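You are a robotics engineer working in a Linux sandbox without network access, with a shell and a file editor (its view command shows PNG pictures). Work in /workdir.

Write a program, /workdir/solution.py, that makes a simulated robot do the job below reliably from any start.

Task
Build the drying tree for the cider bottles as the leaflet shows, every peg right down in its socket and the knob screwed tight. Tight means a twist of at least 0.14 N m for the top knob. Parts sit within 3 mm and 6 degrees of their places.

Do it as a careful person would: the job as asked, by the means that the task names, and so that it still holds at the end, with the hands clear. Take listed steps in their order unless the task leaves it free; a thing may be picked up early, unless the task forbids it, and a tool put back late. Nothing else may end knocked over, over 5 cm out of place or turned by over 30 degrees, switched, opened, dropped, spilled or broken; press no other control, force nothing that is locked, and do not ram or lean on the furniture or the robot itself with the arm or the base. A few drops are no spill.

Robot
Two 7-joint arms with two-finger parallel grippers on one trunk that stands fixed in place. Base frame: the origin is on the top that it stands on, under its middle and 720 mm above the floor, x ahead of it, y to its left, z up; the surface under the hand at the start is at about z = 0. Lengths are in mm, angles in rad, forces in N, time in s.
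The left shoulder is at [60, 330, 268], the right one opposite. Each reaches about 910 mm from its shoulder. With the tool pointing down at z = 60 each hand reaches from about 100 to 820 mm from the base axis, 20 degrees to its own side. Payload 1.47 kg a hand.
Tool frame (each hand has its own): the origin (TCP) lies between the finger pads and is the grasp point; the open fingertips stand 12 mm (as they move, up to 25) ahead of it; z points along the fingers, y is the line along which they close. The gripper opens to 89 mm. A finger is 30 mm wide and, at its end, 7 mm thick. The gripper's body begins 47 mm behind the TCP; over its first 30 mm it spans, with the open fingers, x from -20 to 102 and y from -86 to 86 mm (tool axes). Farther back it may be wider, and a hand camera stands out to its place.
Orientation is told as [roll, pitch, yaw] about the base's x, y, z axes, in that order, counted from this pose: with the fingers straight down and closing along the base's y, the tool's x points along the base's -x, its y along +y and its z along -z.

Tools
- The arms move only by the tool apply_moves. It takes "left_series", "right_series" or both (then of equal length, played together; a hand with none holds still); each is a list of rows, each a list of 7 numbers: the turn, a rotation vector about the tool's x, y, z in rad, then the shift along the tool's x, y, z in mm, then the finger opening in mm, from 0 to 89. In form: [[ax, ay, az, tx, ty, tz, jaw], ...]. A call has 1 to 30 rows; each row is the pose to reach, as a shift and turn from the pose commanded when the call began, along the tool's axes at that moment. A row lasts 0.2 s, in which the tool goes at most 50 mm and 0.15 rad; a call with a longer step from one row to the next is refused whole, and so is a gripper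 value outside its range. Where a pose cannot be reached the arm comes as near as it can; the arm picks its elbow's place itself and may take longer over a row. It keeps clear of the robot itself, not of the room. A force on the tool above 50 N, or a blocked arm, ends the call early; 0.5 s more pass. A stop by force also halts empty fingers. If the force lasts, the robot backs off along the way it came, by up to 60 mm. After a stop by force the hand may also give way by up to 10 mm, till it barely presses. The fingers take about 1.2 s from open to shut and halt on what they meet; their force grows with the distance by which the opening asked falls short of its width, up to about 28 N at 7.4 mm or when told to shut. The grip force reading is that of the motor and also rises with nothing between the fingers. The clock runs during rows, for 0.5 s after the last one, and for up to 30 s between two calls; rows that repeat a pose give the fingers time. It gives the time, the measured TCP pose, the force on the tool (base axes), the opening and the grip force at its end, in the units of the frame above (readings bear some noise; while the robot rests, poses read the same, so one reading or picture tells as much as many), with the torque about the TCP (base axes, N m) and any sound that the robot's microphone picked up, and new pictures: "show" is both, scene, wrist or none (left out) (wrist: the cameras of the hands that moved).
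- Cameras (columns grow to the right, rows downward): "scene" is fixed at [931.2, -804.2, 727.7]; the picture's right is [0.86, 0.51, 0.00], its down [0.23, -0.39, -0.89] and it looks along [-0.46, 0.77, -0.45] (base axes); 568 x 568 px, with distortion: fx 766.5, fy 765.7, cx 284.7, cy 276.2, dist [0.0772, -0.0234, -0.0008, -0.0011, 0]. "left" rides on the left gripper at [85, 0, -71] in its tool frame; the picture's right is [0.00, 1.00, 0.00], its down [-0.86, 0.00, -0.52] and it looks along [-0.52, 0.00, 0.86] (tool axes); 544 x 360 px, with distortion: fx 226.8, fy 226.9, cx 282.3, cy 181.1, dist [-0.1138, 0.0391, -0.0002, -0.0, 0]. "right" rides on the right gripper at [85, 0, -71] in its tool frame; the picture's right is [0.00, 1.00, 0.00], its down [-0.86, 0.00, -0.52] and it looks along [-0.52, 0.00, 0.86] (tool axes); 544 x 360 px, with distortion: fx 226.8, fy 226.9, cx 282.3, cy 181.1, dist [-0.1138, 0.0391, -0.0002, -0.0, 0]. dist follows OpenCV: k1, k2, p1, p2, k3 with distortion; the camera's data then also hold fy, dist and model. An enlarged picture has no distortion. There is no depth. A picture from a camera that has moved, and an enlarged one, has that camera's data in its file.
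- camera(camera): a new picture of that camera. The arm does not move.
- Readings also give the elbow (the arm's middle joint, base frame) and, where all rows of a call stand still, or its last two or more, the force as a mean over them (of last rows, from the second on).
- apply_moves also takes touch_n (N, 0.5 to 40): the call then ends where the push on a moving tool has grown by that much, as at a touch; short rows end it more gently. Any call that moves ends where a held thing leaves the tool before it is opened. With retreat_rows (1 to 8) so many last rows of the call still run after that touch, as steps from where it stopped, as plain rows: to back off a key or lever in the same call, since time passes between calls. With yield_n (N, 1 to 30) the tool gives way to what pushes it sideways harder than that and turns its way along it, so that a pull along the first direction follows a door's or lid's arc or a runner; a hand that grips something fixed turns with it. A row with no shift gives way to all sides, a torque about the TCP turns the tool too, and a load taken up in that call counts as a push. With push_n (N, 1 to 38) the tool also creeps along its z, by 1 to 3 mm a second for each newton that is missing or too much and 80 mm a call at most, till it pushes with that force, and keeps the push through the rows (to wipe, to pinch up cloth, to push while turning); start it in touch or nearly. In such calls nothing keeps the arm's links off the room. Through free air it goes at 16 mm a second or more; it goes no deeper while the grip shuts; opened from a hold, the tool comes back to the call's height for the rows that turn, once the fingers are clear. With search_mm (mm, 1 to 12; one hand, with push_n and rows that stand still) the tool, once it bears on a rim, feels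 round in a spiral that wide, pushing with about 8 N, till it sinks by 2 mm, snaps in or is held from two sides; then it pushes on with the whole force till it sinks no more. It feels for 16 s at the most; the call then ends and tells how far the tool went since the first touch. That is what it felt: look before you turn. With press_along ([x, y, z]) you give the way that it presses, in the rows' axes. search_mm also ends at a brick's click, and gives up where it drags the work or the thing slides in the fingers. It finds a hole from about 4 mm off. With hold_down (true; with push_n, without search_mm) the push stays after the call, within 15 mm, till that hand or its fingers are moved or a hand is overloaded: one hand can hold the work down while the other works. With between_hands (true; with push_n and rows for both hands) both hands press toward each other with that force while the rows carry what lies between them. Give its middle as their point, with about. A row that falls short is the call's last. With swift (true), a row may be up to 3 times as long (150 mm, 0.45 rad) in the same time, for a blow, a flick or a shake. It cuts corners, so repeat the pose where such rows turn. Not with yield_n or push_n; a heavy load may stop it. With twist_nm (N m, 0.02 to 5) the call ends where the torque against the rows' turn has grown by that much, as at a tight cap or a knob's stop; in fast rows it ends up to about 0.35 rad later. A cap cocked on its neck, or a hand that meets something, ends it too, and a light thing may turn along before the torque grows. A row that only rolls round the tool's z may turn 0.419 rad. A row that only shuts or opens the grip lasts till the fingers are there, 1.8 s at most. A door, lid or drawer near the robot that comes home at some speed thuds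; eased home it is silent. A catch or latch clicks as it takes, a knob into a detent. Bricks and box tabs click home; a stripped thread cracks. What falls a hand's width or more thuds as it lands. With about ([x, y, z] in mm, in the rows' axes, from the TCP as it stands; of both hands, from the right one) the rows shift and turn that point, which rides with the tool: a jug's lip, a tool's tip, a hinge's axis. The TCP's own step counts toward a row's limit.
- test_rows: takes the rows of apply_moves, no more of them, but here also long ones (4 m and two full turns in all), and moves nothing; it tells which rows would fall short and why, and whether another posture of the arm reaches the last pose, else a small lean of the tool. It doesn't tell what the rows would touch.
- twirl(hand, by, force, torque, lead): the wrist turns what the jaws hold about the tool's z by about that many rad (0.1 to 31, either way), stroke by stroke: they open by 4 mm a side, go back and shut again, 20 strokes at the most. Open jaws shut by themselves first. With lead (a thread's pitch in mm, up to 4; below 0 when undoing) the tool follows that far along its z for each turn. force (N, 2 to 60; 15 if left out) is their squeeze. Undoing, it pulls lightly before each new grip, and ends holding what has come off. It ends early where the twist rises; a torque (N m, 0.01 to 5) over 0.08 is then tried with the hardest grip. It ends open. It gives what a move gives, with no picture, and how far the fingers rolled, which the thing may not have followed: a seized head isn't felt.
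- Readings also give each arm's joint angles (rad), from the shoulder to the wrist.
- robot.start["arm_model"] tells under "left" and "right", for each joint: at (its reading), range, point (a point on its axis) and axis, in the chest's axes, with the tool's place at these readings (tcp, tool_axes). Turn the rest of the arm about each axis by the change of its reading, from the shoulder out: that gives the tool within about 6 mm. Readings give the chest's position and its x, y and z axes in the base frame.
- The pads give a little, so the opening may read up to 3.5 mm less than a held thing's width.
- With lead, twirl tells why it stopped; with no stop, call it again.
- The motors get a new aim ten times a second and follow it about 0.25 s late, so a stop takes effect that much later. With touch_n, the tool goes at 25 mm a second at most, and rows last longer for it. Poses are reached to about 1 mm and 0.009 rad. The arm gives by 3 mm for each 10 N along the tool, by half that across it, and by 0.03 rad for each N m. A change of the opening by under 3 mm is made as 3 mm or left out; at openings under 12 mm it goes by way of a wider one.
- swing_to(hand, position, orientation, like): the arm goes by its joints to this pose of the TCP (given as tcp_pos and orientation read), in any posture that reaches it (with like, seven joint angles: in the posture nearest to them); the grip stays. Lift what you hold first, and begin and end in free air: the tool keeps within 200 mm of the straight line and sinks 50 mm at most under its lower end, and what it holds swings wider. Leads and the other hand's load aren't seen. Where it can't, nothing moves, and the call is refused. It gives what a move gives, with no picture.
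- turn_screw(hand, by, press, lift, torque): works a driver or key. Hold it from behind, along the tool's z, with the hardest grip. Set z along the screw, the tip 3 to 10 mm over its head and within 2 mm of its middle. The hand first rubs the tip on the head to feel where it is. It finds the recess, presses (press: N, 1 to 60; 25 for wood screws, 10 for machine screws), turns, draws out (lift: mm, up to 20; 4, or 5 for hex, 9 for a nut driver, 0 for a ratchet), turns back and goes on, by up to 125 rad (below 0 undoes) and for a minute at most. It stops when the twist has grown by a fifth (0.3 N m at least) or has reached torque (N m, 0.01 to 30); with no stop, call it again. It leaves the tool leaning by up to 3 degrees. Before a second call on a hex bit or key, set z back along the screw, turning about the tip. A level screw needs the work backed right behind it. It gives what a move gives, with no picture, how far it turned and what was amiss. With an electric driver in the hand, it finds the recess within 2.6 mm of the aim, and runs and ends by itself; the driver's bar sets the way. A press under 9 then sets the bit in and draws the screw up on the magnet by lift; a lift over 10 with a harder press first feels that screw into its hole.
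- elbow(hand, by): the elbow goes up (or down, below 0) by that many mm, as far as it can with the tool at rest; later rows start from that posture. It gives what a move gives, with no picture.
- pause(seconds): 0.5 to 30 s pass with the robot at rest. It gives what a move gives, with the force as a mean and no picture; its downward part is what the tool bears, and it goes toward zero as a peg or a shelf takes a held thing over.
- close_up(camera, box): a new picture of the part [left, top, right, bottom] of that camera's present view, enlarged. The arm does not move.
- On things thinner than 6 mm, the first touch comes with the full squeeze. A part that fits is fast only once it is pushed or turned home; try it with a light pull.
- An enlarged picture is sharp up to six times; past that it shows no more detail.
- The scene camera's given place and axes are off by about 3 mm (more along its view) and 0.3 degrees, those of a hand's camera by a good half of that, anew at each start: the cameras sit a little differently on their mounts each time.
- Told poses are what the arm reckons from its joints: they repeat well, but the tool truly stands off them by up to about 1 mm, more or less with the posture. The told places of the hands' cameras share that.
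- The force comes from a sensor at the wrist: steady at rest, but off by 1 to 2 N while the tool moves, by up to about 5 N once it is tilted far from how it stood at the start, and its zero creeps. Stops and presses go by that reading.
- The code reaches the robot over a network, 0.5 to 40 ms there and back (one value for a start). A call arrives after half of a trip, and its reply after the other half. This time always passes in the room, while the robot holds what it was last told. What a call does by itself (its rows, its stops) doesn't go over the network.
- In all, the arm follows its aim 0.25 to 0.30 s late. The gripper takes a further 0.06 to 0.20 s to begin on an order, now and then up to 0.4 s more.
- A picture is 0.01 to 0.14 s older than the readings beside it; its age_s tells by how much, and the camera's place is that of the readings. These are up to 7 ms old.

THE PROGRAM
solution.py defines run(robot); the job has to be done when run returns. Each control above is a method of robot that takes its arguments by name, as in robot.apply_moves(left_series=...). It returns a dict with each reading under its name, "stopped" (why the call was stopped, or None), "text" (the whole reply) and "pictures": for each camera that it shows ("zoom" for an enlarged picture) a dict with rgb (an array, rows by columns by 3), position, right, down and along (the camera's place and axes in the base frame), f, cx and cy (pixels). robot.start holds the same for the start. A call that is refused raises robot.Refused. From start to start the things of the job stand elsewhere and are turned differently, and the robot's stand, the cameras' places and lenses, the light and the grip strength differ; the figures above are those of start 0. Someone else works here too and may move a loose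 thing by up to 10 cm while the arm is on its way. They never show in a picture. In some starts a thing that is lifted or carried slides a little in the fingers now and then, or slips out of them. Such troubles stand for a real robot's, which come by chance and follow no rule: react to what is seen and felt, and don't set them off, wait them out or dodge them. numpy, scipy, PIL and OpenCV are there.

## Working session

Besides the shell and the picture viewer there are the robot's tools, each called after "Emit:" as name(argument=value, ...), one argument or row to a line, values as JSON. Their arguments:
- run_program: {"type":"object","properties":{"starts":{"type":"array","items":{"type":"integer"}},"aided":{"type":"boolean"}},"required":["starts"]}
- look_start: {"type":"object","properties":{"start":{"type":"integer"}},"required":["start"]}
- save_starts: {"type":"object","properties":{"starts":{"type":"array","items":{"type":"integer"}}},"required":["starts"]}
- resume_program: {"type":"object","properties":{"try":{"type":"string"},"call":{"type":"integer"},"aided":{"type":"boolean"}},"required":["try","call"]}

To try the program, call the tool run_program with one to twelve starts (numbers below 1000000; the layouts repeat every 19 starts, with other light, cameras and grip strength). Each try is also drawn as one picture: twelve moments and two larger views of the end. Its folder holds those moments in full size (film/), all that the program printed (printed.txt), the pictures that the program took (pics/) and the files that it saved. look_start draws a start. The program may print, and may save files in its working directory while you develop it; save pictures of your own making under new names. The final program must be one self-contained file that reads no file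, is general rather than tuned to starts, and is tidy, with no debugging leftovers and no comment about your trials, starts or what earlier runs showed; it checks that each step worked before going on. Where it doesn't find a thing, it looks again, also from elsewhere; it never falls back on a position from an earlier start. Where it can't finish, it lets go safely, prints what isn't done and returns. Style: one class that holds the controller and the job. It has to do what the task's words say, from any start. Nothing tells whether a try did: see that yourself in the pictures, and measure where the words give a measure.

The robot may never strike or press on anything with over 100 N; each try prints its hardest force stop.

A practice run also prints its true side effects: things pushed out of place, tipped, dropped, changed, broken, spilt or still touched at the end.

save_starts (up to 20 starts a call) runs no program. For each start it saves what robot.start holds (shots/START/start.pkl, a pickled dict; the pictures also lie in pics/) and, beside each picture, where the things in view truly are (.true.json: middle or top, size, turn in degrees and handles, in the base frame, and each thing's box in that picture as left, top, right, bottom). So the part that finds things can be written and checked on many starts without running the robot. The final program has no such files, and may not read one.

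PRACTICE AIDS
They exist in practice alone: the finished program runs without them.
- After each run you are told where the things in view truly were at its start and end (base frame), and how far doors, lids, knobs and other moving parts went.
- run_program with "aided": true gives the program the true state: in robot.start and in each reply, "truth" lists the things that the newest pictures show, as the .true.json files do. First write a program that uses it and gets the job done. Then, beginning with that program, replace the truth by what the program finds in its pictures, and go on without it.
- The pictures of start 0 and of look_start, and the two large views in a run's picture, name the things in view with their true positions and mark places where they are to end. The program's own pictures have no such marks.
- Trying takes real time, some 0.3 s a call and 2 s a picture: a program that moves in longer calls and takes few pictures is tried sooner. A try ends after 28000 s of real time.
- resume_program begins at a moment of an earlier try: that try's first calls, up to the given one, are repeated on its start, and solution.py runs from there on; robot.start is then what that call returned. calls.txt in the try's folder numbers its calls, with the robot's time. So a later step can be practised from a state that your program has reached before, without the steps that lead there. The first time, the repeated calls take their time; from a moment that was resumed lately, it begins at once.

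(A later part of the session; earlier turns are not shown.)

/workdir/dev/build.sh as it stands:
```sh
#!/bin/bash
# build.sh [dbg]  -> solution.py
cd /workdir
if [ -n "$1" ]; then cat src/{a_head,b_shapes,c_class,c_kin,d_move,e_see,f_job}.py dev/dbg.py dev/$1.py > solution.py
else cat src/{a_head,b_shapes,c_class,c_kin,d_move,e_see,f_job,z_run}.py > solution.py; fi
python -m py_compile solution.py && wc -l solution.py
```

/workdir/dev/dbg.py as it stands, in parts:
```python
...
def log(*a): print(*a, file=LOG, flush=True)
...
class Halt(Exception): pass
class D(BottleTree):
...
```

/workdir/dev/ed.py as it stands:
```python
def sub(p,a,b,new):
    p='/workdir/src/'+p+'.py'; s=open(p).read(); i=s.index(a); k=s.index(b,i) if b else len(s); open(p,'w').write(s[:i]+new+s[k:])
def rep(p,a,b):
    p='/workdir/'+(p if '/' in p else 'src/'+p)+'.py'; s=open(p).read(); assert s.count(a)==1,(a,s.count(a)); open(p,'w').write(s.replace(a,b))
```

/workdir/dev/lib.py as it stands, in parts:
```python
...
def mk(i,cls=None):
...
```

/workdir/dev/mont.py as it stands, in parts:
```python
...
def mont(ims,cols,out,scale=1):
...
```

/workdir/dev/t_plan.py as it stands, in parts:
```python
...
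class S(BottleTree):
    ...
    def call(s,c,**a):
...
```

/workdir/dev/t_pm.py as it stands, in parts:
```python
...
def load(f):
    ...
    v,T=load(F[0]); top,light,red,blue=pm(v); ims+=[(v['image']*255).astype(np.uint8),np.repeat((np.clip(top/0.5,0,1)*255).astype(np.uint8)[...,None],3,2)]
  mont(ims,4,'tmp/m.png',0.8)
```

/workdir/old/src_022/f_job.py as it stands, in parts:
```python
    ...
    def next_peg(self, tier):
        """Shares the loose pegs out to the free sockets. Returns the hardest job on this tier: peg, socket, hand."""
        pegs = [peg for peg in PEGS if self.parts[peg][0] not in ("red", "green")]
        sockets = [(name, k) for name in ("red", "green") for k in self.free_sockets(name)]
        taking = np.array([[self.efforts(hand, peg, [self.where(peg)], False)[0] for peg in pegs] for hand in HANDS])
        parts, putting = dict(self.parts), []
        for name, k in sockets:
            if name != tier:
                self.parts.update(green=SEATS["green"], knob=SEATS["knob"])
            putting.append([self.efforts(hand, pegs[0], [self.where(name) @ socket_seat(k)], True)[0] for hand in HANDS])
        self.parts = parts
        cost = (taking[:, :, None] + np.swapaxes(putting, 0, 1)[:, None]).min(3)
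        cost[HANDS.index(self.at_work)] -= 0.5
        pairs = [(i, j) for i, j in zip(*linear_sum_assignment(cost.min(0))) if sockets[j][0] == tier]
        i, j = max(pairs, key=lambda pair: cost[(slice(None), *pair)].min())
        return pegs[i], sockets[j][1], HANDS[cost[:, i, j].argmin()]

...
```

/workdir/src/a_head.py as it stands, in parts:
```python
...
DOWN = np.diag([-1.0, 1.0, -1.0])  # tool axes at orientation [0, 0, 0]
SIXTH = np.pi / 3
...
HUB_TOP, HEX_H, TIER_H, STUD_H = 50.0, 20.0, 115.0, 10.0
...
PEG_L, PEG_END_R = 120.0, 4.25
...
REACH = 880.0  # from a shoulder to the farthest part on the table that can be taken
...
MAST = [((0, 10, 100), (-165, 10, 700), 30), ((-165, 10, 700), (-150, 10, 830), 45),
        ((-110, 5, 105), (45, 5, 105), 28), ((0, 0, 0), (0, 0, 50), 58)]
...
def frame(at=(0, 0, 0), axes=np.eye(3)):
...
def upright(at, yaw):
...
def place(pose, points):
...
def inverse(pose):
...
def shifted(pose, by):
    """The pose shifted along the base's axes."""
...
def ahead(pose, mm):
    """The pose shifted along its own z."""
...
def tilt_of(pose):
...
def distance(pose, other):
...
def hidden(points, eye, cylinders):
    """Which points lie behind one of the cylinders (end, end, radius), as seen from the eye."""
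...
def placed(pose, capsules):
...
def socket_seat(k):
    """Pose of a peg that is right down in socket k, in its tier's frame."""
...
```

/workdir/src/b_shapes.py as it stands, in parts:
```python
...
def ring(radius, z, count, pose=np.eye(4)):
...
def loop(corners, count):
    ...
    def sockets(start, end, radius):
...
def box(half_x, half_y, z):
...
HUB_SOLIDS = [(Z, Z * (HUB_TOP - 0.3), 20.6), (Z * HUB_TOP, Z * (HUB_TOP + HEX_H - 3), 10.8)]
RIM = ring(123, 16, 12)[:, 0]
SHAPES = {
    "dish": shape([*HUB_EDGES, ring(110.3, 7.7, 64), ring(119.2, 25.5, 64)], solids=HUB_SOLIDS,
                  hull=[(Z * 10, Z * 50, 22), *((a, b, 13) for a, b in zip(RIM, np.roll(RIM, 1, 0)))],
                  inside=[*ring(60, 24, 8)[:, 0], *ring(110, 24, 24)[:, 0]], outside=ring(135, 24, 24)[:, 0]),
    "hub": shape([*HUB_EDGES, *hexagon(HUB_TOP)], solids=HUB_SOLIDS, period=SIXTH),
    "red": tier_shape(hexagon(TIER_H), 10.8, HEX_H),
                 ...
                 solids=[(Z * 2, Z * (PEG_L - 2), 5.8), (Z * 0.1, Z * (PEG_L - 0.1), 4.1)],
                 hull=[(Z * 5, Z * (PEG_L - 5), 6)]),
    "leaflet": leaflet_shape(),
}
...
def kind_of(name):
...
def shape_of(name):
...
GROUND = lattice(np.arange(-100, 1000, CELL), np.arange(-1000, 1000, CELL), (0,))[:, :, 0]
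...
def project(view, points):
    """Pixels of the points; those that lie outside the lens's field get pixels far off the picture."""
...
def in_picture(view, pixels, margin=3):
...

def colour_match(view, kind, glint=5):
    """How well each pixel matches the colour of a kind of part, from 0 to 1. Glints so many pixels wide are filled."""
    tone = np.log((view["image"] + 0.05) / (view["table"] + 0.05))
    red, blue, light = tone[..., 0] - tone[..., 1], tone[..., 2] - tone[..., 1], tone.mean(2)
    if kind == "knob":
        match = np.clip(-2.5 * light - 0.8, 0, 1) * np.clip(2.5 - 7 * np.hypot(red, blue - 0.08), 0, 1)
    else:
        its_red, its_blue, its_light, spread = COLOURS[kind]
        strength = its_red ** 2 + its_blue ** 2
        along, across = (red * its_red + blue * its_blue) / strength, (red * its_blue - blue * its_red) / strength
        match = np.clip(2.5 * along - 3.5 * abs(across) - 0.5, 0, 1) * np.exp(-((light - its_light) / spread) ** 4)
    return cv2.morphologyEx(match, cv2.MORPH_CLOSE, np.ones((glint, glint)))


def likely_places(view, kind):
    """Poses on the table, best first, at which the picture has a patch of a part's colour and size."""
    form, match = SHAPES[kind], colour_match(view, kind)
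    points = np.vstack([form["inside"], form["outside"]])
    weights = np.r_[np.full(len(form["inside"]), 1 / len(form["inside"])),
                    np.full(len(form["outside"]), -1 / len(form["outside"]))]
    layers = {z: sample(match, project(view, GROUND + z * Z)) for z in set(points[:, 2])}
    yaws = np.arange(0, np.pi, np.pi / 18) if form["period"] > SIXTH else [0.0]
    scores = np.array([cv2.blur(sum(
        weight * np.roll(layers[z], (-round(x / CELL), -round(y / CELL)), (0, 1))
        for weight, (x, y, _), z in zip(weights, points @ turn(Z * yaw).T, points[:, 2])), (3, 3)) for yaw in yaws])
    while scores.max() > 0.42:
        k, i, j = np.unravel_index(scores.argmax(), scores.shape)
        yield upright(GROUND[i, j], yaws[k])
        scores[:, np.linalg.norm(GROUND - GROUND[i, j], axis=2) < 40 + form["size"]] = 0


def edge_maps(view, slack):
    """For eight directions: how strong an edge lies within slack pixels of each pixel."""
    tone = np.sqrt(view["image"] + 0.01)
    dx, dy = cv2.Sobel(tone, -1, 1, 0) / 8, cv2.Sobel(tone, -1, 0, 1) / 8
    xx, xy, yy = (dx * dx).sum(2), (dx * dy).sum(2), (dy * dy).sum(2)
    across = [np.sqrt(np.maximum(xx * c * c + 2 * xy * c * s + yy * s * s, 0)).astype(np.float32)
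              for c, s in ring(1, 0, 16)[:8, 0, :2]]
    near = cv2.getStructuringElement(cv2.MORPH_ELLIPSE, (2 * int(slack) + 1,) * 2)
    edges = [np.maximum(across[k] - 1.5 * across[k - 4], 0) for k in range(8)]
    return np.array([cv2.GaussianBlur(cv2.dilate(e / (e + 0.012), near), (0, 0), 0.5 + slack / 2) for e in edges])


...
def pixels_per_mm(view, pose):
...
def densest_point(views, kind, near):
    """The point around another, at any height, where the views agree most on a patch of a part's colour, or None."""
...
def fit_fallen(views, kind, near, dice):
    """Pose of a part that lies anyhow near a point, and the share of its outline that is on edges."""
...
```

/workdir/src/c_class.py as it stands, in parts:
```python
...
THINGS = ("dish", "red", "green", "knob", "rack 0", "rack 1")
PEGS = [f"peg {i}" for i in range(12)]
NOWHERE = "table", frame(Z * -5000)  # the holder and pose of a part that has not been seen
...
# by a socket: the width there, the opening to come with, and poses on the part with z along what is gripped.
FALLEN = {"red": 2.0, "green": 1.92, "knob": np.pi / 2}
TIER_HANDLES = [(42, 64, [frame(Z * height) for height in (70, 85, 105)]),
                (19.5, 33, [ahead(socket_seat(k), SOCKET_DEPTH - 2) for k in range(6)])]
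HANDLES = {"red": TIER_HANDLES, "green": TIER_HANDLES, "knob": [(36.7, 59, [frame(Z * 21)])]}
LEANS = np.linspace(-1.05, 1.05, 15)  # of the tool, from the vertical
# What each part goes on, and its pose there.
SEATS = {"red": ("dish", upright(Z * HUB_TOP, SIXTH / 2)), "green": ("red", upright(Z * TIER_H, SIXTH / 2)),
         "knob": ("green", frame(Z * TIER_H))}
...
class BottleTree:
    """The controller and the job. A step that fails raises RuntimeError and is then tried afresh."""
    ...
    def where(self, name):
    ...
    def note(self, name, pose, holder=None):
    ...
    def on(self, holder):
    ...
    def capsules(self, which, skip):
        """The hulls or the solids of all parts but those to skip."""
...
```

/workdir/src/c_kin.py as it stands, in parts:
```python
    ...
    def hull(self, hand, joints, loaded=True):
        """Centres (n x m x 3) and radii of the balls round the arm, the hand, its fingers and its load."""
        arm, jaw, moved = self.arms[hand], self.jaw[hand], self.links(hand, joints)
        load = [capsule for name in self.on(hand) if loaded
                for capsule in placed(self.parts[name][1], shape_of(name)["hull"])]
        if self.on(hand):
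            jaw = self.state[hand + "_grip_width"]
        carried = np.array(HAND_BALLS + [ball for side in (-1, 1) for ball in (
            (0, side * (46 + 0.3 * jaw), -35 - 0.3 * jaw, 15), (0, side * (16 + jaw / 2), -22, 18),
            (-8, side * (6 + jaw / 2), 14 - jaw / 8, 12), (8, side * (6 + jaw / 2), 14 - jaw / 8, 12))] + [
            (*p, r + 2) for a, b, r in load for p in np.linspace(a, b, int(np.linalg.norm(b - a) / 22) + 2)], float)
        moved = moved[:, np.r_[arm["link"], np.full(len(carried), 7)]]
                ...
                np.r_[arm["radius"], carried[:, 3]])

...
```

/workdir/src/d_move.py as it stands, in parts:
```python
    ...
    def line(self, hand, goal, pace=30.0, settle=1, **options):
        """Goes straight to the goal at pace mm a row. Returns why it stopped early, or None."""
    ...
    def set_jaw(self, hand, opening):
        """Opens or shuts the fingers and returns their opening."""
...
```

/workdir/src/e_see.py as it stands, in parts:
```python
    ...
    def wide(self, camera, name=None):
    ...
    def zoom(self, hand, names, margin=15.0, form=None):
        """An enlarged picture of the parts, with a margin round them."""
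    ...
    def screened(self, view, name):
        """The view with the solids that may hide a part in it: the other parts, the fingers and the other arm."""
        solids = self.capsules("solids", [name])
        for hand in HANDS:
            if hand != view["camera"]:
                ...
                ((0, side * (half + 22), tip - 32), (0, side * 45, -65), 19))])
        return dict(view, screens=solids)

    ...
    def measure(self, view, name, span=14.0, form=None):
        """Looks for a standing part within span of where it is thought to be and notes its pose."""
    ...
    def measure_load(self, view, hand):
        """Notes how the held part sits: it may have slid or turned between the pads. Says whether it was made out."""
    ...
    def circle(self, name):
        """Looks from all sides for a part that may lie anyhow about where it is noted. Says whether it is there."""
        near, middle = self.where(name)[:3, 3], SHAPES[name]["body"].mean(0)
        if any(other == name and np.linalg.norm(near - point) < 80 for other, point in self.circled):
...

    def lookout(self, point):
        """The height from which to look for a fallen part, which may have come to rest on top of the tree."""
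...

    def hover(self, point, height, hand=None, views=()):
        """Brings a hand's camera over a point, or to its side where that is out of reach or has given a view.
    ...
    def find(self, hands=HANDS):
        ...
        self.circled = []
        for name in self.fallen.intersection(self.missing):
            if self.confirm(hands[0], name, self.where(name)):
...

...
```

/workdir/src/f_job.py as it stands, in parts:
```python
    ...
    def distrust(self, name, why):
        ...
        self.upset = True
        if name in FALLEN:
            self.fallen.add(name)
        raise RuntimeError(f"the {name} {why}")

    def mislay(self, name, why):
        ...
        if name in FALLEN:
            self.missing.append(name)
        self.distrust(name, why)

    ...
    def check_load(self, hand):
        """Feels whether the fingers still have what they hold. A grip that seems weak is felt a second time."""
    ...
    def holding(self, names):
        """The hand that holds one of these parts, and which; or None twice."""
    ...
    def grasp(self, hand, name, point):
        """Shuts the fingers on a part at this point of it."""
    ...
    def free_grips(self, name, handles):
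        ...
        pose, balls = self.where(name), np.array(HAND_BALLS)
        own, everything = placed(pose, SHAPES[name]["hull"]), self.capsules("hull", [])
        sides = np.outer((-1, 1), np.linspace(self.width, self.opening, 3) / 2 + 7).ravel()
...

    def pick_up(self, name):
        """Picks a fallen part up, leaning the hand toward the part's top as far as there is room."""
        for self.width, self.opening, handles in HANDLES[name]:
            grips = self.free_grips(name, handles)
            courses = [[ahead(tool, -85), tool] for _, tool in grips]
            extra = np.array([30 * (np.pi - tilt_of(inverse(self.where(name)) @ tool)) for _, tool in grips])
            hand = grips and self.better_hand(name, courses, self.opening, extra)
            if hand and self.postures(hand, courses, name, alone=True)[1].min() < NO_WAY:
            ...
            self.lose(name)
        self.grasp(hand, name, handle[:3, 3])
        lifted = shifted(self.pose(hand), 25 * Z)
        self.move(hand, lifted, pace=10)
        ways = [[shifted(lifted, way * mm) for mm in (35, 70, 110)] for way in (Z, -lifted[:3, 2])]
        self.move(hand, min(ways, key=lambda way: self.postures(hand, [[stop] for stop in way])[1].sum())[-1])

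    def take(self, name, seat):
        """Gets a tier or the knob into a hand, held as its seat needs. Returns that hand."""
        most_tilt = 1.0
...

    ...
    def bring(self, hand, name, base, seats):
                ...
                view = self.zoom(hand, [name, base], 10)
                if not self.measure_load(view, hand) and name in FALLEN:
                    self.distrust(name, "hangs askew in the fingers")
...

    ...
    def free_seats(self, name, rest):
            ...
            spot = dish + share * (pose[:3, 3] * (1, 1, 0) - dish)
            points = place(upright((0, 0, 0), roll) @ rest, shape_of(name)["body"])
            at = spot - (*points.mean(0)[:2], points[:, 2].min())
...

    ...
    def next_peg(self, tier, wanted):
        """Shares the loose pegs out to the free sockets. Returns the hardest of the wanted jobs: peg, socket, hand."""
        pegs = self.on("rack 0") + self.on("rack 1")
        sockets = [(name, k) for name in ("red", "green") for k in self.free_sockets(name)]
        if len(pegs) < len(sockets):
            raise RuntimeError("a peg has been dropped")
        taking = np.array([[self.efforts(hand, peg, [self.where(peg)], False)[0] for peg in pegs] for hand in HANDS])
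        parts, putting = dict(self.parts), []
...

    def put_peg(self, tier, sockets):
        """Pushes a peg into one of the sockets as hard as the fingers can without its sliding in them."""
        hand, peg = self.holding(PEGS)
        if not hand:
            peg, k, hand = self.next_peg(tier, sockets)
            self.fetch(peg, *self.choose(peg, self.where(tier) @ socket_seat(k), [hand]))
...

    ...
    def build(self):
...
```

```bash
cd /workdir && python - <<'EOF'
exec(open('dev/ed.py').read())
rep('b_shapes','''                 hull=[(Z * 5, Z * (PEG_L - 5), 6)]),
''','''                 hull=[(Z * 5, Z * (PEG_L - 5), 6)],  # by its colour it is looked for only when it lies
                 inside=np.linspace((-45, 0, 10), (45, 0, 10), 7), outside=loop(box(85, 20, 10), 5)[:, 0]),
''')
rep('b_shapes','''np.hypot(red, blue - 0.08), 0, 1)
    else:''','''np.hypot(red, blue - 0.08), 0, 1)
    elif kind == "peg":
        ridge = cv2.morphologyEx(light, cv2.MORPH_TOPHAT, np.ones((4 * glint, 4 * glint)))
        match = np.clip(8 * np.minimum(ridge - 0.15, light - 0.05), 0, 1) * np.clip(1.5 + 10 * blue, 0, 1)
        for a, b, r in view["pale"]:
            ends = project(view, np.array([a, b])).round().astype(int).tolist()
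            if in_picture(view, np.array(ends), -1000).all():
                cv2.line(match, *ends, 0, int(2 * r * pixels_per_mm(view, frame(a))) + 2)
    else:''')
rep('b_shapes','''    yaws = np.arange(0, np.pi, np.pi / 18) if form["period"] > SIXTH else [0.0]''','''    yaws = np.arange(0, np.pi, np.pi / 18) if kind in ("rack", "peg") else [0.0]''')
rep('c_class','''FALLEN = {"red": 2.0, "green": 1.92, "knob": np.pi / 2}
''','''FALLEN = {"red": 2.0, "green": 1.92, **dict.fromkeys(["knob", *PEGS], np.pi / 2)}
END_OVER_END = frame(Z * PEG_L, DOWN)  # a peg's two ends are alike
''')
rep('c_class','''HANDLES = {"red": TIER_HANDLES, "green": TIER_HANDLES, "knob": [(36.7, 59, [frame(Z * 21)])]}
''','''HANDLES = {"red": TIER_HANDLES, "green": TIER_HANDLES, "knob": [(36.7, 59, [frame(Z * 21)])],
           "peg": [(12, 32, [ahead(end, height) for end in (np.eye(4), END_OVER_END)]) for height in (105, 80)]}
''')
rep('c_class','SHAPES[name]["body"]','shape_of(name)["body"]')
rep('e_see','''        """The view with the solids that may hide a part in it: the other parts, the fingers and the other arm."""
        solids = self.capsules("solids", [name])
''','''        """The view with what may hide a part in it (other parts, fingers, the other arm) or pass for a peg."""
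        solids = self.capsules("solids", [name])
        pale = self.capsules("hull", [name, *THINGS, *self.missing]) + self.leaflet + placed(self.where("dish"), LIP)
''')
rep('e_see','return dict(view, screens=solids)','return dict(view, screens=solids, pale=pale)')
rep('b_shapes','''RIM = ring(123, 16, 12)[:, 0]
''','''RIM = ring(123, 16, 12)[:, 0]
LIP = [(a, b, 2) for a, b in zip(*(np.roll(ring(121, 26, 36)[:, 0], by, 0) for by in (0, 1)))]
''')
sub('e_see','        near, middle = self.where(name)[:3, 3], SHAPES','    def lookout','''        kind, near, middle = kind_of(name), self.where(name)[:3, 3], shape_of(name)["body"].mean(0)
        if any(other == name and np.linalg.norm(near - point) < 80 for other, point in self.circled):
            return False
        self.circled.append((name, near))
        hand, wides, views = None, [], []
        try:
            while len(wides) < 3:
                hand = self.hover(near, self.lookout(near), hand, wides)
                self.set_jaw(hand, 89)
                wides.append(self.wide(hand, name))
            near = densest_point(wides, kind, near)
            if near is None:
                return False
            self.note(name, frame(near - middle))
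            while len(views) < 3:
                self.hover(near, self.lookout(near), hand, views)
                view = self.zoom(hand, [name], PEG_L if name in PEGS else 40)
                views.append(dict(self.screened(view, name), table=wides[0]["table"]))
        except RuntimeError:
            return False
        pose, share = fit_fallen(views, kind, near, self.dice)
        if name in PEGS and pose[2, 2] < 0:
            pose = pose @ END_OVER_END
        base, seat = SEATS.get(name, NOWHERE)
        seated = distance(pose, self.where(base) @ seat) < 4 + STUD_H * (name == "knob")
        stands = tilt_of(pose) < 0.2 and (seated or abs(pose[2, 3]) < 4)
        if share < (0.47 if stands else 0.57):  # a fit that happens to stand upright is hardly ever false
            return False
        self.note(name, pose)
        self.fallen.discard(name)
        if stands and seated:
            self.note(name, pose, base)
        elif not (stands and self.measure(views[-1], name, 8)):
            self.fallen.add(name)
            self.ground["fallen " + name] = pose @ frame(middle)
        return True

''')
rep('e_see','''        for name in self.fallen.intersection(self.missing):''','''        for name in self.fallen.union(PEGS).intersection(self.missing):''')
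rep('f_job','''        if name in FALLEN:
            self.missing.append(name)
        self.distrust''','''        self.missing.append(name)
        self.distrust''')
rep('f_job','SHAPES[name]["hull"]','shape_of(name)["hull"]')
rep('f_job','HANDLES[name]','HANDLES[kind_of(name)]')
rep('f_job','''            extra = np.array([30 * (np.pi - tilt_of(inverse(self.where(name)) @ tool)) for _, tool in grips])
''','''            extra = np.array([30 * np.arccos(-np.sign(handle[2, 2]) * self.where(name)[:3, 2] @ tool[:3, 2])
                              for handle, tool in grips])
''')
rep('f_job','''        self.grasp(hand, name, handle[:3, 3])
''','''        self.grasp(hand, name, handle[:3, 3])
        if handle[2, 2] < 0:
            self.note(name, self.where(name) @ END_OVER_END)
''')
rep('f_job','''"""Gets a tier or the knob into a hand, held as its seat needs. Returns that hand."""''','''"""Gets a part from the table into a hand, held as its seat needs. Returns that hand."""''')
rep('f_job','if not self.measure_load(view, hand) and name in FALLEN:','if not self.measure_load(view, hand) and name not in PEGS:')
rep('f_job','''        pegs = self.on("rack 0") + self.on("rack 1")
''','''        pegs = [peg for peg in PEGS if self.parts[peg][0] not in ("red", "green")]
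''')
rep('f_job','''        if len(pegs) < len(sockets):
            raise RuntimeError("a peg has been dropped")
''','')
rep('f_job','''        hand, peg = self.holding(PEGS)
        if not hand:
            peg, k''','''        for peg in self.fallen.intersection(PEGS):
            self.take(peg, self.where(tier) @ socket_seat(sockets[0]))
        hand, peg = self.holding(PEGS)
        if not hand:
            peg, k''')
EOF
sed -n 1,25p src/f_job.py
cat > dev/t_pm2.py <<'EOF'
__name__='x'; exec(open('/workdir/dev/t_pm.py').read())
ims=[]
for s in (5,11,3,17):
    F=sorted(glob.glob(f'runs/045_start{s}/shot*.pkl')); j=mk(s); j.__dict__.update(pickle.load(open(sorted(glob.glob(f'runs/045_start{s}/state*.pkl'))[-1],'rb')))
    T={tuple(t['centre']) for f in F for t in load(f)[1] if t['centre'][2]<40}; T=np.array(list(T))
    for k,f in enumerate(F):
        v,TT=load(f); v['pale']=j.screened(v,None)['pale']; P=list(likely_places(v,'peg'))
        vis=sum(1 for t in TT if t['centre'][2]<40)
        print(s,k,'vis',vis,[int(np.linalg.norm(T[:,:2]-p[:2,3],axis=1).min()) for p in P])
        if k==0: ims+=[(v['image']*255).astype(np.uint8),np.repeat((colour_match(v,'peg')*255).astype(np.uint8)[...,None],3,2)]
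mont(ims,4,'tmp/m.png',0.8)
EOF
python dev/t_pm2.py
```

```text
    # ------------------------------------------------------------------ handling parts

    def lose(self, name, why="is not where it was"):
        """Has a part looked for again, together with what it stands on."""
        self.missing.append(self.lowest(name))
        raise RuntimeError(f"the {name} {why}")

    def distrust(self, name, why):
        """Gives up a part's pose. If it is held it will be set down; if not, it may lie anyhow."""
        self.upset = True
        if name in FALLEN:
            self.fallen.add(name)
        raise RuntimeError(f"the {name} {why}")

    def mislay(self, name, why):
        """Notes that a part is no longer with its holder."""
        self.note(name, upright(self.where(name)[:3, 3] * (1, 1, 0), 0.0), "table")
        self.missing.append(name)
        self.distrust(name, why)

    def feels(self, hand):
        return abs(self.state[hand + "_grip_width"] - self.width) < 4 and self.state[hand + "_grasp_force"] > 8

    def check_load(self, hand):
5 0 vis 4 [541, 18, 15, 8, 17, 276, 336, 167, 315, 386, 158, 36, 588, 62]
5 1 vis 4 [5, 7, 125, 173, 519, 13, 474, 447, 200, 155, 482, 637]
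5 2 vis 4 [560]
5 3 vis 4 [7, 11, 6, 28, 363, 491, 43, 317, 40, 268, 54]
5 4 vis 4 [12, 4, 133, 12, 13, 51, 115, 227, 47, 43, 175]
5 5 vis 4 [507]
5 6 vis 4 [8, 8, 357, 74, 113, 112, 58, 26, 223, 56, 404, 40, 73, 91, 42, 180, 311, 53, 254]
11 0 vis 5 [9, 3, 6, 2, 14, 376, 400, 57]
11 1 vis 5 [7, 12, 6, 7, 410, 407, 47, 382, 453]
11 2 vis 5 [378, 387, 421]
11 3 vis 5 [378, 394, 6, 438, 383, 22, 447, 2, 14, 209, 341, 20, 27, 439, 488]
11 4 vis 5 [6, 3, 397, 410, 351, 375, 129, 395, 155, 20, 139, 594, 47, 367, 13, 51, 442, 173, 10]
11 5 vis 5 [375, 18]
11 6 vis 5 [421, 228, 440, 63, 381, 17, 173, 324, 480, 244, 295, 299, 357, 571, 13, 127, 216, 15, 375, 350, 370, 400, 251, 63, 498, 573, 219, 249, 398, 422, 290, 480, 54, 407, 152, 238, 368]
3 0 vis 5 [5, 9, 354, 368, 20, 205, 426, 184, 253, 330, 41, 346, 468, 43, 223, 26]
3 1 vis 5 [7, 418, 213, 29, 6, 742, 185, 339, 373, 457, 385, 227, 704, 54, 709, 187, 354]
3 2 vis 5 [429, 4, 174, 298, 1, 6, 639, 241, 3, 450, 381, 48, 896, 812, 854, 175, 765, 492, 592, 651, 470, 443, 336, 706, 175, 550, 53, 337, 216, 432, 407, 138, 129, 46, 686, 286, 46, 101, 942, 309, 468, 538, 398, 595, 205]
3 3 vis 5 [7, 91, 6, 199, 377, 197, 176, 519, 106, 415, 18, 763, 39, 561, 24, 129, 338, 50, 468, 80, 43, 189, 155]
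3 4 vis 5 [6, 96, 387, 44, 24, 91, 161, 5, 333, 341, 167, 141, 44, 73, 376, 91, 134]
3 5 vis 5 [1, 403, 207, 190]
3 6 vis 5 [21, 63, 311, 31, 58, 13, 50, 7, 497, 270, 204, 170, 358, 100, 55, 224, 303, 38, 42, 131, 368, 454, 56, 316, 41, 430, 227, 256, 47, 56, 108, 382, 400, 88]
17 0 vis 4 [20, 644, 8, 186, 234, 598, 133, 352]
17 1 vis 4 [352, 5, 3, 870, 545, 527, 302, 529, 249, 313, 390, 508, 542, 201, 128]
17 2 vis 4 [420, 370, 348, 374, 475]
17 3 vis 4 [152, 7, 412, 10, 294, 96, 79, 359, 47, 343, 134, 202, 138, 498, 53, 43, 54, 39, 169, 459, 460, 655]
17 4 vis 4 [4, 130, 646, 155, 66, 11, 466, 482, 321, 467, 198, 38, 257, 369, 284, 18, 392, 463]
17 5 vis 4 [406, 373, 445, 349]
17 6 vis 4 [10, 204, 454, 322, 430, 374, 255, 133, 267, 368, 20, 23, 220, 493, 366, 183, 160, 43, 162, 89, 172, 121]
```

View /workdir/tmp/m.png

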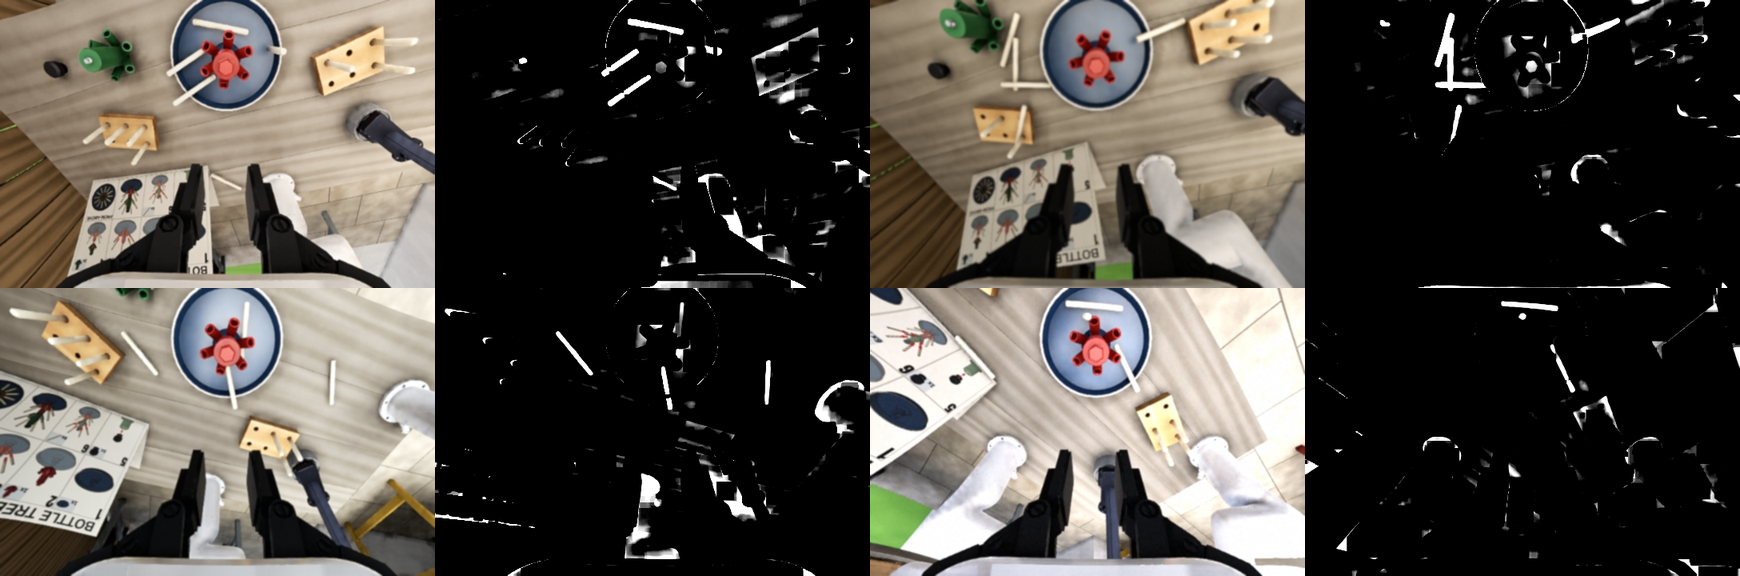

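```bash
cd /workdir && cat > dev/t_pm3.py <<'EOF'
__name__='x'; exec(open('/workdir/dev/t_pm.py').read())
src=open('src/b_shapes.py').read()
i=src.index('def colour_match'); k=src.index('def edge_maps'); code=src[i:k].replace('yield upright(GROUND[i, j], yaws[k])','yield upright(GROUND[i, j], yaws[k]), scores.max()')
data=[]
for s in (5,11,3,17):
    F=sorted(glob.glob(f'runs/045_start{s}/shot*.pkl')); j=mk(s); j.__dict__.update(pickle.load(open(sorted(glob.glob(f'runs/045_start{s}/state*.pkl'))[-1],'rb')))
    T=np.array(list({tuple(t['centre']) for f in F for t in load(f)[1] if t['centre'][2]<40}))
    for f in F:
        v,TT=load(f); v['pale']=j.screened(v,None)['pale']; data.append((v,T,j))
for name,reps in (('base',[]),('k3',[('4 * glint','3 * glint')]),('k3 w2',[('4 * glint','3 * glint'),('-1 / len(form["outside"])','-2 / len(form["outside"])')]),
   ('k3 thr',[('4 * glint','3 * glint'),('ridge - 0.15, light - 0.05','ridge - 0.2, light - 0.1')]),
   ('k3 thr top',[('4 * glint','3 * glint'),('        for a, b, r in view["pale"]','        match = cv2.morphologyEx(match, cv2.MORPH_TOPHAT, np.ones((2 * glint, 2 * glint)))\n        for a, b, r in view["pale"]')])):
    c=code
    for a,b in reps: assert a in c; c=c.replace(a,b)
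    exec(c); tr=[];fa=[]
    for v,T,j in data:
        robot=[s for s in v['screens'] if s[0][2]>150]+MAST
        for p,sc in likely_places(v,'peg'):
            if any(distance(p,frame(a['point'][0]))<REACH for a in j.arms.values()) and not hidden(place(p,[Z*25]),v['eye'],robot)[0]:
                d=np.linalg.norm(T[:,:2]-p[:2,3],axis=1).min()
                if d<25: tr.append(sc)
                elif d>70: fa.append(sc)
    print(name,[(t,int((np.array(tr)>t).sum()),int((np.array(fa)>t).sum())) for t in (0.42,0.5,0.55,0.6,0.65,0.7)])
EOF
python dev/t_pm3.py
```

```text
base [(0.42, 71, 237), (0.5, 68, 159), (0.55, 63, 119), (0.6, 60, 94), (0.65, 53, 66), (0.7, 41, 51)]
k3 [(0.42, 73, 132), (0.5, 70, 84), (0.55, 65, 65), (0.6, 60, 49), (0.65, 54, 33), (0.7, 44, 24)]
k3 w2 [(0.42, 70, 94), (0.5, 67, 57), (0.55, 61, 39), (0.6, 55, 30), (0.65, 49, 25), (0.7, 39, 15)]
k3 thr [(0.42, 70, 72), (0.5, 63, 46), (0.55, 59, 35), (0.6, 52, 26), (0.65, 42, 21), (0.7, 34, 13)]
k3 thr top [(0.42, 74, 109), (0.5, 71, 63), (0.55, 66, 47), (0.6, 61, 31), (0.65, 53, 22), (0.7, 44, 17)]
```

```bash
cd /workdir && python - <<'EOF'
exec(open('dev/ed.py').read())
rep('b_shapes','np.ones((4 * glint, 4 * glint))','np.ones((3 * glint, 3 * glint))')
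rep('b_shapes','ridge - 0.15, light - 0.05','ridge - 0.2, light - 0.1')
EOF
cat > dev/pegy.py <<'EOF'
class S(D):
    keep = False; count = 3; lost = 0
    def bring(s, hand, name, base, seats):
        if name in PEGS and name not in s.dropped:
            s.dropped.append(name); rng = s.rng
            s.line(hand, shifted(s.pose(hand), rng.uniform(60, 130) * Z))
            P = s.pose(hand); goal = s.where('dish')[:3, 3] + (rng.uniform(60, 220), rng.uniform(-60, 60), 0); way = (goal - P[:3, 3]) * (1, 1, 0)
            n = int(np.linalg.norm(way) / 40) + 1; k = rng.integers(0, max(1, n - 1)); n = min(n, k + 3); way *= min(1, n * 40 / np.linalg.norm(way))
            s.call('apply_moves', **{hand + '_series': [[0, 0, 0, *(P[:3, :3].T @ way * (i + 1) / n).tolist(), 30 if i >= k else 0] for i in range(n)]})
            s.way_out = None; BottleTree.set_jaw(s, hand, 0); log('DROP', name, s.where(name)[:3, 3]); s.check_load(hand)
        return D.bring(s, hand, name, base, seats)
    def put_peg(s, tier, sockets):
        if len(s.on('red')) >= s.count: raise Halt('pegs in')
        D.put_peg(s, tier, sockets)
    def find(s, *a):
        try: return D.find(s, *a)
        except RuntimeError as e:
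            raise Halt(str(e))
def run(robot):
    j = S(robot); j.dropped = []; j.rng = np.random.default_rng(int(1e3 * robot.start['pictures']['scene']['f'])); t0 = time.process_time()
    try: j.build()
    except Halt as e: print('HALT', e)
    print('calls', j.n, 't', j.state['t'], 'cpu %.0f' % (time.process_time() - t0))
EOF
dev/build.sh pegy
```

```text
1816 solution.py
```

Emit:
run_program(
  starts=[5,11,3],
  aided=true,
)

```text
start 5: the program ran to its end; ended at 965 s after 534 calls; force stops 0; side effects: tree peg8 on the floor; picture: runs/046_start5/film.png
truly, at the start (base frame, mm): drip dish middle [416.0, 66.0, 35.0], turned -126.0 degrees; red tier middle [329.0, -200.0, 68.0], turned 38.0 degrees; green tier middle [639.0, 185.0, 63.0], turned 175.0 degrees; bottle peg middle [158.0, -134.0, 66.0], turned 57.0 degrees; bottle peg middle [186.0, -90.0, 66.0], turned 57.0 degrees; bottle peg middle [215.0, -47.0, 66.0], turned 57.0 degrees; bottle peg middle [114.0, -105.0, 66.0], turned 57.0 degrees; bottle peg middle [143.0, -62.0, 66.0], turned 57.0 degrees; bottle peg middle [171.0, -18.0, 66.0], turned 57.0 degrees; bottle peg middle [520.0, 319.0, 66.0], turned 26.0 degrees; bottle peg middle [567.0, 341.0, 66.0], turned 26.0 degrees; bottle peg middle [614.0, 364.0, 66.0], turned 26.0 degrees; bottle peg middle [497.0, 365.0, 66.0], turned 26.0 degrees; bottle peg middle [544.0, 388.0, 66.0], turned 26.0 degrees; bottle peg middle [591.0, 411.0, 66.0], turned 26.0 degrees; top knob middle [767.0, 287.0, 18.0], turned -37.0 degrees
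truly, at the end (base frame, mm): drip dish middle [416.0, 66.0, 35.0], turned -126.0 degrees; red tier middle [415.0, 66.0, 118.0], turned 54.0 degrees; green tier middle [639.0, 185.0, 63.0], turned 175.0 degrees; bottle peg middle [158.0, -134.0, 66.0], turned 57.0 degrees; bottle peg middle [186.0, -90.0, 66.0], turned 57.0 degrees; bottle peg middle [215.0, -47.0, 66.0], turned 57.0 degrees; bottle peg middle [114.0, -105.0, 66.0], turned 57.0 degrees; bottle peg middle [143.0, -62.0, 66.0], turned 57.0 degrees; bottle peg middle [171.0, -18.0, 66.0], turned 57.0 degrees; bottle peg middle [479.0, 60.0, 121.0], turned 93.0 degrees; bottle peg middle [614.0, 365.0, 66.0], turned 26.0 degrees; bottle peg middle [544.0, 388.0, 66.0], turned 26.0 degrees; bottle peg middle [591.0, 411.0, 66.0], turned 26.0 degrees; top knob middle [767.0, 287.0, 18.0], turned -37.0 degrees; leaflet middle [406.0, 574.0, 133.0], turned 40.0 degrees
Setback: the peg 0 slipped out of the left hand
Setback: the peg 2 slipped out of the left hand
Setback: the peg 2 is not where it was
HALT not found: peg 2
calls 534 t 965.0 cpu 230

start 11: the program ran to its end; ended at 1214 s after 668 calls; force stops 1, the hardest at 50 N; side effects: tree peg7 on the floor; picture: runs/046_start11/film.png
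truly, at the start (base frame, mm): drip dish middle [394.0, 135.0, 35.0], turned 39.0 degrees; red tier middle [297.0, -168.0, 68.0], turned 93.0 degrees; green tier middle [637.0, 200.0, 63.0], turned -145.0 degrees; bottle peg middle [177.0, -120.0, 66.0], turned 57.0 degrees; bottle peg middle [205.0, -76.0, 66.0], turned 57.0 degrees; bottle peg middle [233.0, -32.0, 66.0], turned 57.0 degrees; bottle peg middle [133.0, -92.0, 66.0], turned 57.0 degrees; bottle peg middle [162.0, -48.0, 66.0], turned 57.0 degrees; bottle peg middle [190.0, -4.0, 66.0], turned 57.0 degrees; bottle peg middle [491.0, 359.0, 66.0], turned 25.0 degrees; bottle peg middle [538.0, 381.0, 66.0], turned 25.0 degrees; bottle peg middle [585.0, 403.0, 66.0], turned 25.0 degrees; bottle peg middle [469.0, 406.0, 66.0], turned 25.0 degrees; bottle peg middle [516.0, 428.0, 66.0], turned 25.0 degrees; bottle peg middle [563.0, 450.0, 66.0], turned 25.0 degrees; top knob middle [715.0, 343.0, 18.0], turned 41.0 degrees
truly, at the end (base frame, mm): drip dish middle [394.0, 135.0, 35.0], turned 39.0 degrees; red tier middle [394.0, 136.0, 118.0], turned 99.0 degrees; green tier middle [637.0, 200.0, 63.0], turned -145.0 degrees; bottle peg middle [177.0, -119.0, 66.0], turned 55.0 degrees; bottle peg middle [205.0, -76.0, 66.0], turned 57.0 degrees; bottle peg middle [233.0, -32.0, 66.0], turned 57.0 degrees; bottle peg middle [133.0, -92.0, 66.0], turned 56.0 degrees; bottle peg middle [161.0, -48.0, 66.0], turned 57.0 degrees; bottle peg middle [337.0, -47.0, 60.0], turned 9.0 degrees; bottle peg middle [1100.0, -190.0, -714.0], turned -110.0 degrees; bottle peg middle [538.0, 381.0, 66.0], turned 25.0 degrees; bottle peg middle [404.0, 72.0, 121.0], turned 175.0 degrees; bottle peg middle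 [468.0, 406.0, 66.0], turned 25.0 degrees; bottle peg middle [516.0, 428.0, 66.0], turned 25.0 degrees; bottle peg middle [563.0, 450.0, 66.0], turned 25.0 degrees; top knob middle [715.0, 343.0, 18.0], turned 41.0 degrees
Setback: the peg 4 slipped out of the left hand
Setback: the right hand did not get through (stopped in row 3 (right hand): the force on the tool passed its limit at 50 N (the readings are from after the stop); the commanded pose is now the measured one)
Setback: the peg 4 slipped out of the right hand
Setback: the peg 4 slipped out of the right hand
Setback: the peg 0 slipped out of the left hand
Setback: there is no room to pick the peg 0 up
Setback: there is no room to pick the peg 0 up
Setback: there is no room to pick the peg 0 up
Not done: the red tier's pegs, the green tier, the knob, the green tier's pegs, centring the tiers, any peg beside a shoulder, parking the hands
calls 668 t 1213.5 cpu 284

start 3: the program ran to its end; ended at 168 s after 106 calls; force stops 0; side effects: tree peg5 on the floor; picture: runs/046_start3/film.png
truly, at the start (base frame, mm): drip dish middle [428.0, 40.0, 35.0], turned 134.0 degrees; red tier middle [188.0, -134.0, 68.0], turned 1.0 degrees; green tier middle [638.0, 126.0, 63.0], turned -71.0 degrees; bottle peg middle [127.0, 4.0, 66.0], turned 43.0 degrees; bottle peg middle [166.0, 40.0, 66.0], turned 43.0 degrees; bottle peg middle [204.0, 75.0, 66.0], turned 43.0 degrees; bottle peg middle [92.0, 43.0, 66.0], turned 43.0 degrees; bottle peg middle [130.0, 78.0, 66.0], turned 43.0 degrees; bottle peg middle [169.0, 113.0, 66.0], turned 43.0 degrees; bottle peg middle [552.0, 291.0, 66.0], turned 12.0 degrees; bottle peg middle [603.0, 302.0, 66.0], turned 12.0 degrees; bottle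 peg middle [654.0, 313.0, 66.0], turned 12.0 degrees; bottle peg middle [541.0, 342.0, 66.0], turned 12.0 degrees; bottle peg middle [592.0, 353.0, 66.0], turned 12.0 degrees; bottle peg middle [643.0, 364.0, 66.0], turned 12.0 degrees; top knob middle [760.0, 229.0, 18.0], turned 32.0 degrees
truly, at the end (base frame, mm): drip dish middle [428.0, 40.0, 35.0], turned 134.0 degrees; red tier middle [428.0, 40.0, 118.0], turned 74.0 degrees; green tier middle [638.0, 127.0, 63.0], turned -67.0 degrees; bottle peg middle [127.0, 4.0, 66.0], turned 43.0 degrees; bottle peg middle [166.0, 40.0, 66.0], turned 43.0 degrees; bottle peg middle [204.0, 75.0, 66.0], turned 43.0 degrees; bottle peg middle [92.0, 43.0, 66.0], turned 43.0 degrees; bottle peg middle [553.0, -111.0, -714.0], turned 95.0 degrees; bottle peg middle [169.0, 113.0, 66.0], turned 43.0 degrees; bottle peg middle [552.0, 291.0, 66.0], turned 12.0 degrees; bottle peg middle [603.0, 302.0, 66.0], turned 12.0 degrees; bottle peg middle [654.0, 313.0, 66.0], turned 12.0 degrees; bottle peg middle [541.0, 342.0, 66.0], turned 12.0 degrees; bottle peg middle [592.0, 353.0, 66.0], turned 12.0 degrees; bottle peg middle [643.0, 364.0, 66.0], turned 12.0 degrees; top knob middle [760.0, 229.0, 18.0], turned 32.0 degrees
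Setback: the peg 9 slipped out of the right hand
Setback: there is no room to pick the peg 9 up
Setback: there is no room to pick the peg 9 up
Setback: there is no room to pick the peg 9 up
Setback: there is no room to pick the peg 9 up
Setback: there is no room to pick the peg 9 up
Setback: there is no room to pick the peg 9 up
Setback: there is no room to pick the peg 9 up
Not done: the red tier's pegs, the green tier, the knob, the green tier's pegs, centring the tiers, any peg beside a shoulder, parking the hands
calls 106 t 167.8 cpu 33
```

```bash
cd /workdir && for s in 5 11 3; do echo == $s; grep -E "DROP|circle|fit_fallen|FAIL|pick_up|set_down|release|densest" runs/046_start$s/log.txt | grep -v "FAIL in \(take\|put_peg\|bring\)" | grep -v "t=.* circle" | cut -c1-150 | head -48; done
```

```text
== 5
55 t=85.8 release left red dish
DROP peg 0 [562.35 207.68 220.65]
  densest peg [562.35 207.68   0.  ] [572.35 177.68  15.  ]
  fit_fallen 1 peg [572.35 177.68  15.  ] share 0.76 [610.24  94.42   8.25] tilt 91
  circle True [562.25 204.4    7.14] err [-0.76  0.41  1.7 ] yaw  tilt 89.5/90 {'peg 0'}
91 t=139.5 pick_up peg 0
99 t=164.1 set_down right peg 0
104 t=179.7 release right peg 0 table
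  densest peg [265.62 -20.19  -0.1 ] [265.62 -20.19 111.  ]
  fit_fallen 2 peg [265.62 -20.19 111.  ] share 0.63 [265.39 -21.08 120.14] tilt 173
  circle True [260.38 -35.46   1.11] err [-2.11 -6.27  0.62] yaw  tilt 7.3/0 {'peg 0'}
121 t=200.9 pick_up peg 0
128 t=222.1 set_down right peg 0
131 t=231.9 release right peg 0 table
  densest peg [362.96 -93.15  -0.1 ] [ 272.96 -143.15   15.  ]
  fit_fallen 3 peg [ 272.96 -143.15   15.  ] share 0.86 [364.03 -91.48   6.57] tilt 90
  circle True [ 259.77 -150.88    6.02] err [-0.1  -0.18  0.29] yaw  tilt 89.7/90 {'peg 0'}
148 t=251.3 pick_up peg 0
155 t=272.7 set_down right peg 0
160 t=288.3 release right peg 0 table
  densest peg [265.62 -20.19  -0.1 ] [265.62 -20.19 111.  ]
  fit_fallen 4 peg [265.62 -20.19 111.  ] share 0.51 [266.27 -19.71 120.  ] tilt 174
  circle True [262.95 -31.67   0.64] err [-1.39 -5.69  0.32] yaw  tilt 5.9/180 {'peg 0'}
177 t=310.7 pick_up peg 0
184 t=332.3 set_down right peg 0
187 t=342.3 release right peg 0 table
  densest peg [265.62 -20.19  -0.1 ] [265.62 -60.19  15.  ]
  fit_fallen 5 peg [265.62 -60.19  15.  ] share 0.92 [ 258.32 -147.09    6.59] tilt 91
  circle True [266.66 -27.39   5.05] err [ 0.49 -0.24 -0.18] yaw  tilt 89.3/90 {'peg 0'}
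204 t=362.8 pick_up peg 0
212 t=388.8 set_down left peg 0
215 t=401.7 release left peg 0 table
  densest peg [362.96 -93.15  -0.1 ] [362.96 -93.15 123.  ]
  fit_fallen 6 peg [362.96 -93.15 123.  ] share 0.56 [364.13 -91.65 120.34] tilt 172
  circle True [351.79 -94.69   0.43] err [-11.24  -2.66   0.43] yaw  tilt 0.0/180 set()
252 t=464.0 release left peg 0 red
DROP peg 2 [532.73 226.47 245.01]
  densest peg [532.73 226.57   0.  ] [542.73 226.57  15.  ]
  fit_fallen 7 peg [542.73 226.57  15.  ] share 0.69 [545.66 234.12  15.46] tilt 78
  circle True [545.66 234.12  15.46] err [-0.62 -5.79 22.13] yaw  tilt 77.8/90 {'peg 2'}
288 t=518.8 pick_up peg 2
293 FAIL in pick_up: the peg 2 is not where it was
  densest peg [545.66 234.12  15.46] [545.66 234.12  15.  ]
  fit_fallen 8 peg [545.66 234.12  15.  ] share 0.68 [546.3  236.17   3.91] tilt 92
  circle True [526.49 117.88   0.11] err [-1.6  -3.98 -3.99] yaw  tilt 88.2/90 {'peg 2'}
311 t=560.8 pick_up peg 2
318 t=581.4 set_down left peg 2
323 t=599.3 release left peg 2 table
== 11
59 t=88.7 release left red dish
DROP peg 4 [495.53 183.35 228.04]
  densest peg [495.63 183.35   0.  ] [535.63 213.35  15.  ]
  fit_fallen 1 peg [535.63 213.35  15.  ] share 0.73 [619.39 251.78   7.64] tilt 90
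  circle True [510.17 202.08   7.48] err [-0.22  0.93  1.56] yaw  tilt 89.9/90 {'peg 4'}
94 t=144.3 pick_up peg 4
102 t=166.2 set_down left peg 4
106 t=179.3 release left peg 4 table
  densest peg [335.7  -45.99  -0.1 ] [335.7  -45.99 123.  ]
  fit_fallen 2 peg [335.7  -45.99 123.  ] share 0.40 [297.25 -33.36 164.88] tilt 141
  circle False [335.7  -45.99  63.  ] err [ 0.7   0.01 63.  ] yaw  tilt 0.0/180 {'peg 4'}
  densest peg [ 165. -880.    0.] None
  circle False [ 165. -880.    0.] err [ -12. -760.   -6.] yaw  tilt 0.0/0 {'peg 4'}
  densest peg [105. 295.   0.] [-25. 315.  39.]
  fit_fallen 3 peg [-25. 315.  39.] share 0.32 [-17.16 333.98 111.81] tilt 168
  circle False [-25. 315. -21.] err [-215.  319.  -27.] yaw  tilt 0.0/0 {'peg 4'}
  densest peg [-95. 415.   0.] [-25. 315.  27.]
  fit_fallen 4 peg [-25. 315.  27.] share 0.34 [ -0.52 334.57  36.75] tilt 30
  circle False [-25. 315. -33.] err [-215.  319.  -39.] yaw  tilt 0.0/0 {'peg 4'}
  densest peg [ 645. -215.    0.] [ 505. -245.  219.]
  fit_fallen 5 peg [ 505. -245.  219.] share 0.53 [ 358.56 -139.28  183.06] tilt 125
  circle False [ 505. -245.  159.] err [ 170. -199.  159.] yaw  tilt 0.0/180 {'peg 4'}
  circle False [ 620. -175.    0.] err [ 285. -129.    0.] yaw  tilt 0.0/180 {'peg 4'}
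  densest peg [-100. -305.    0.] [ -20. -315.   27.]
  fit_fallen 6 peg [ -20. -315.   27.] share 0.42 [   0.65 -342.01   15.61] tilt 8
  circle False [ -20. -315.  -33.] err [-153. -223.  -39.] yaw  tilt 0.0/0 {'peg 4'}
  densest peg [ 110. -350.    0.] None
  circle False [ 110. -350.    0.] err [ -67. -230.   -6.] yaw  tilt 0.0/0 {'peg 4'}
  densest peg [265.  35.   0.] [215.  15. 159.]
  fit_fallen 7 peg [215.  15. 159.] share 0.60 [190.78  -2.81 123.62] tilt 137
  circle True [129.57 -56.61  35.54] err [-1.83 18.29 13.58] yaw  tilt 42.8/0 {'peg 4'}
257 t=416.2 pick_up peg 4
264 t=437.5 set_down left peg 4
269 t=448.5 release left peg 4 table
  densest peg [335.7  -45.99  -0.1 ] [325.7  -85.99  15.  ]
  fit_fallen 8 peg [325.7  -85.99  15.  ] share 0.73 [360.49 -40.15   5.23] tilt 90
  circle True [240.9  -50.07   5.11] err [-16.3   -2.11  -0.83] yaw  tilt 89.9/90 {'peg 4'}
287 t=473.2 pick_up peg 4
294 t=494.9 set_down right peg 4
299 t=513.3 release right peg 4 table
  densest peg [335.7  -45.99  -0.1 ] [335.7  -45.99 111.  ]
  fit_fallen 9 peg [335.7  -45.99 111.  ] share 0.79 [359.96 -72.07   5.75] tilt 90
  circle True [ 249.54 -119.04    5.59] err [ 1.75  0.44 -0.33] yaw  tilt 89.9/90 {'peg 4'}
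316 t=534.5 pick_up peg 4
325 t=558.8 set_down right peg 4
328 FAIL in set_down: the right hand did not get through (stopped in row 3 (right hand): the force on the tool passed its limit at 50 N (the readings 
329 t=568.9 set_down right peg 4
333 FAIL in set_down: the peg 4 slipped out of the right hand
== 3
61 t=87.6 release left red dish
DROP peg 9 [526.91  28.34 242.26]
  densest peg [527.01  28.34   0.  ] [637.01 128.34 123.  ]
  fit_fallen 1 peg [637.01 128.34 123.  ] share 0.58 [620.73 137.13   9.76] tilt 10
  circle True [620.73 137.13   9.76] err [  25.92 -170.98    2.89] yaw  tilt 9.8/0 {'peg 9'}
98 t=150.3 pick_up peg 9
98 FAIL in pick_up: there is no room to pick the peg 9 up
99 t=159.1 pick_up peg 9
99 FAIL in pick_up: there is no room to pick the peg 9 up
100 t=160.1 pick_up peg 9
100 FAIL in pick_up: there is no room to pick the peg 9 up
101 t=161.1 pick_up peg 9
101 FAIL in pick_up: there is no room to pick the peg 9 up
102 t=162.1 pick_up peg 9
102 FAIL in pick_up: there is no room to pick the peg 9 up
103 t=163.1 pick_up peg 9
103 FAIL in pick_up: there is no room to pick the peg 9 up
104 t=164.1 pick_up peg 9
104 FAIL in pick_up: there is no room to pick the peg 9 up
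```

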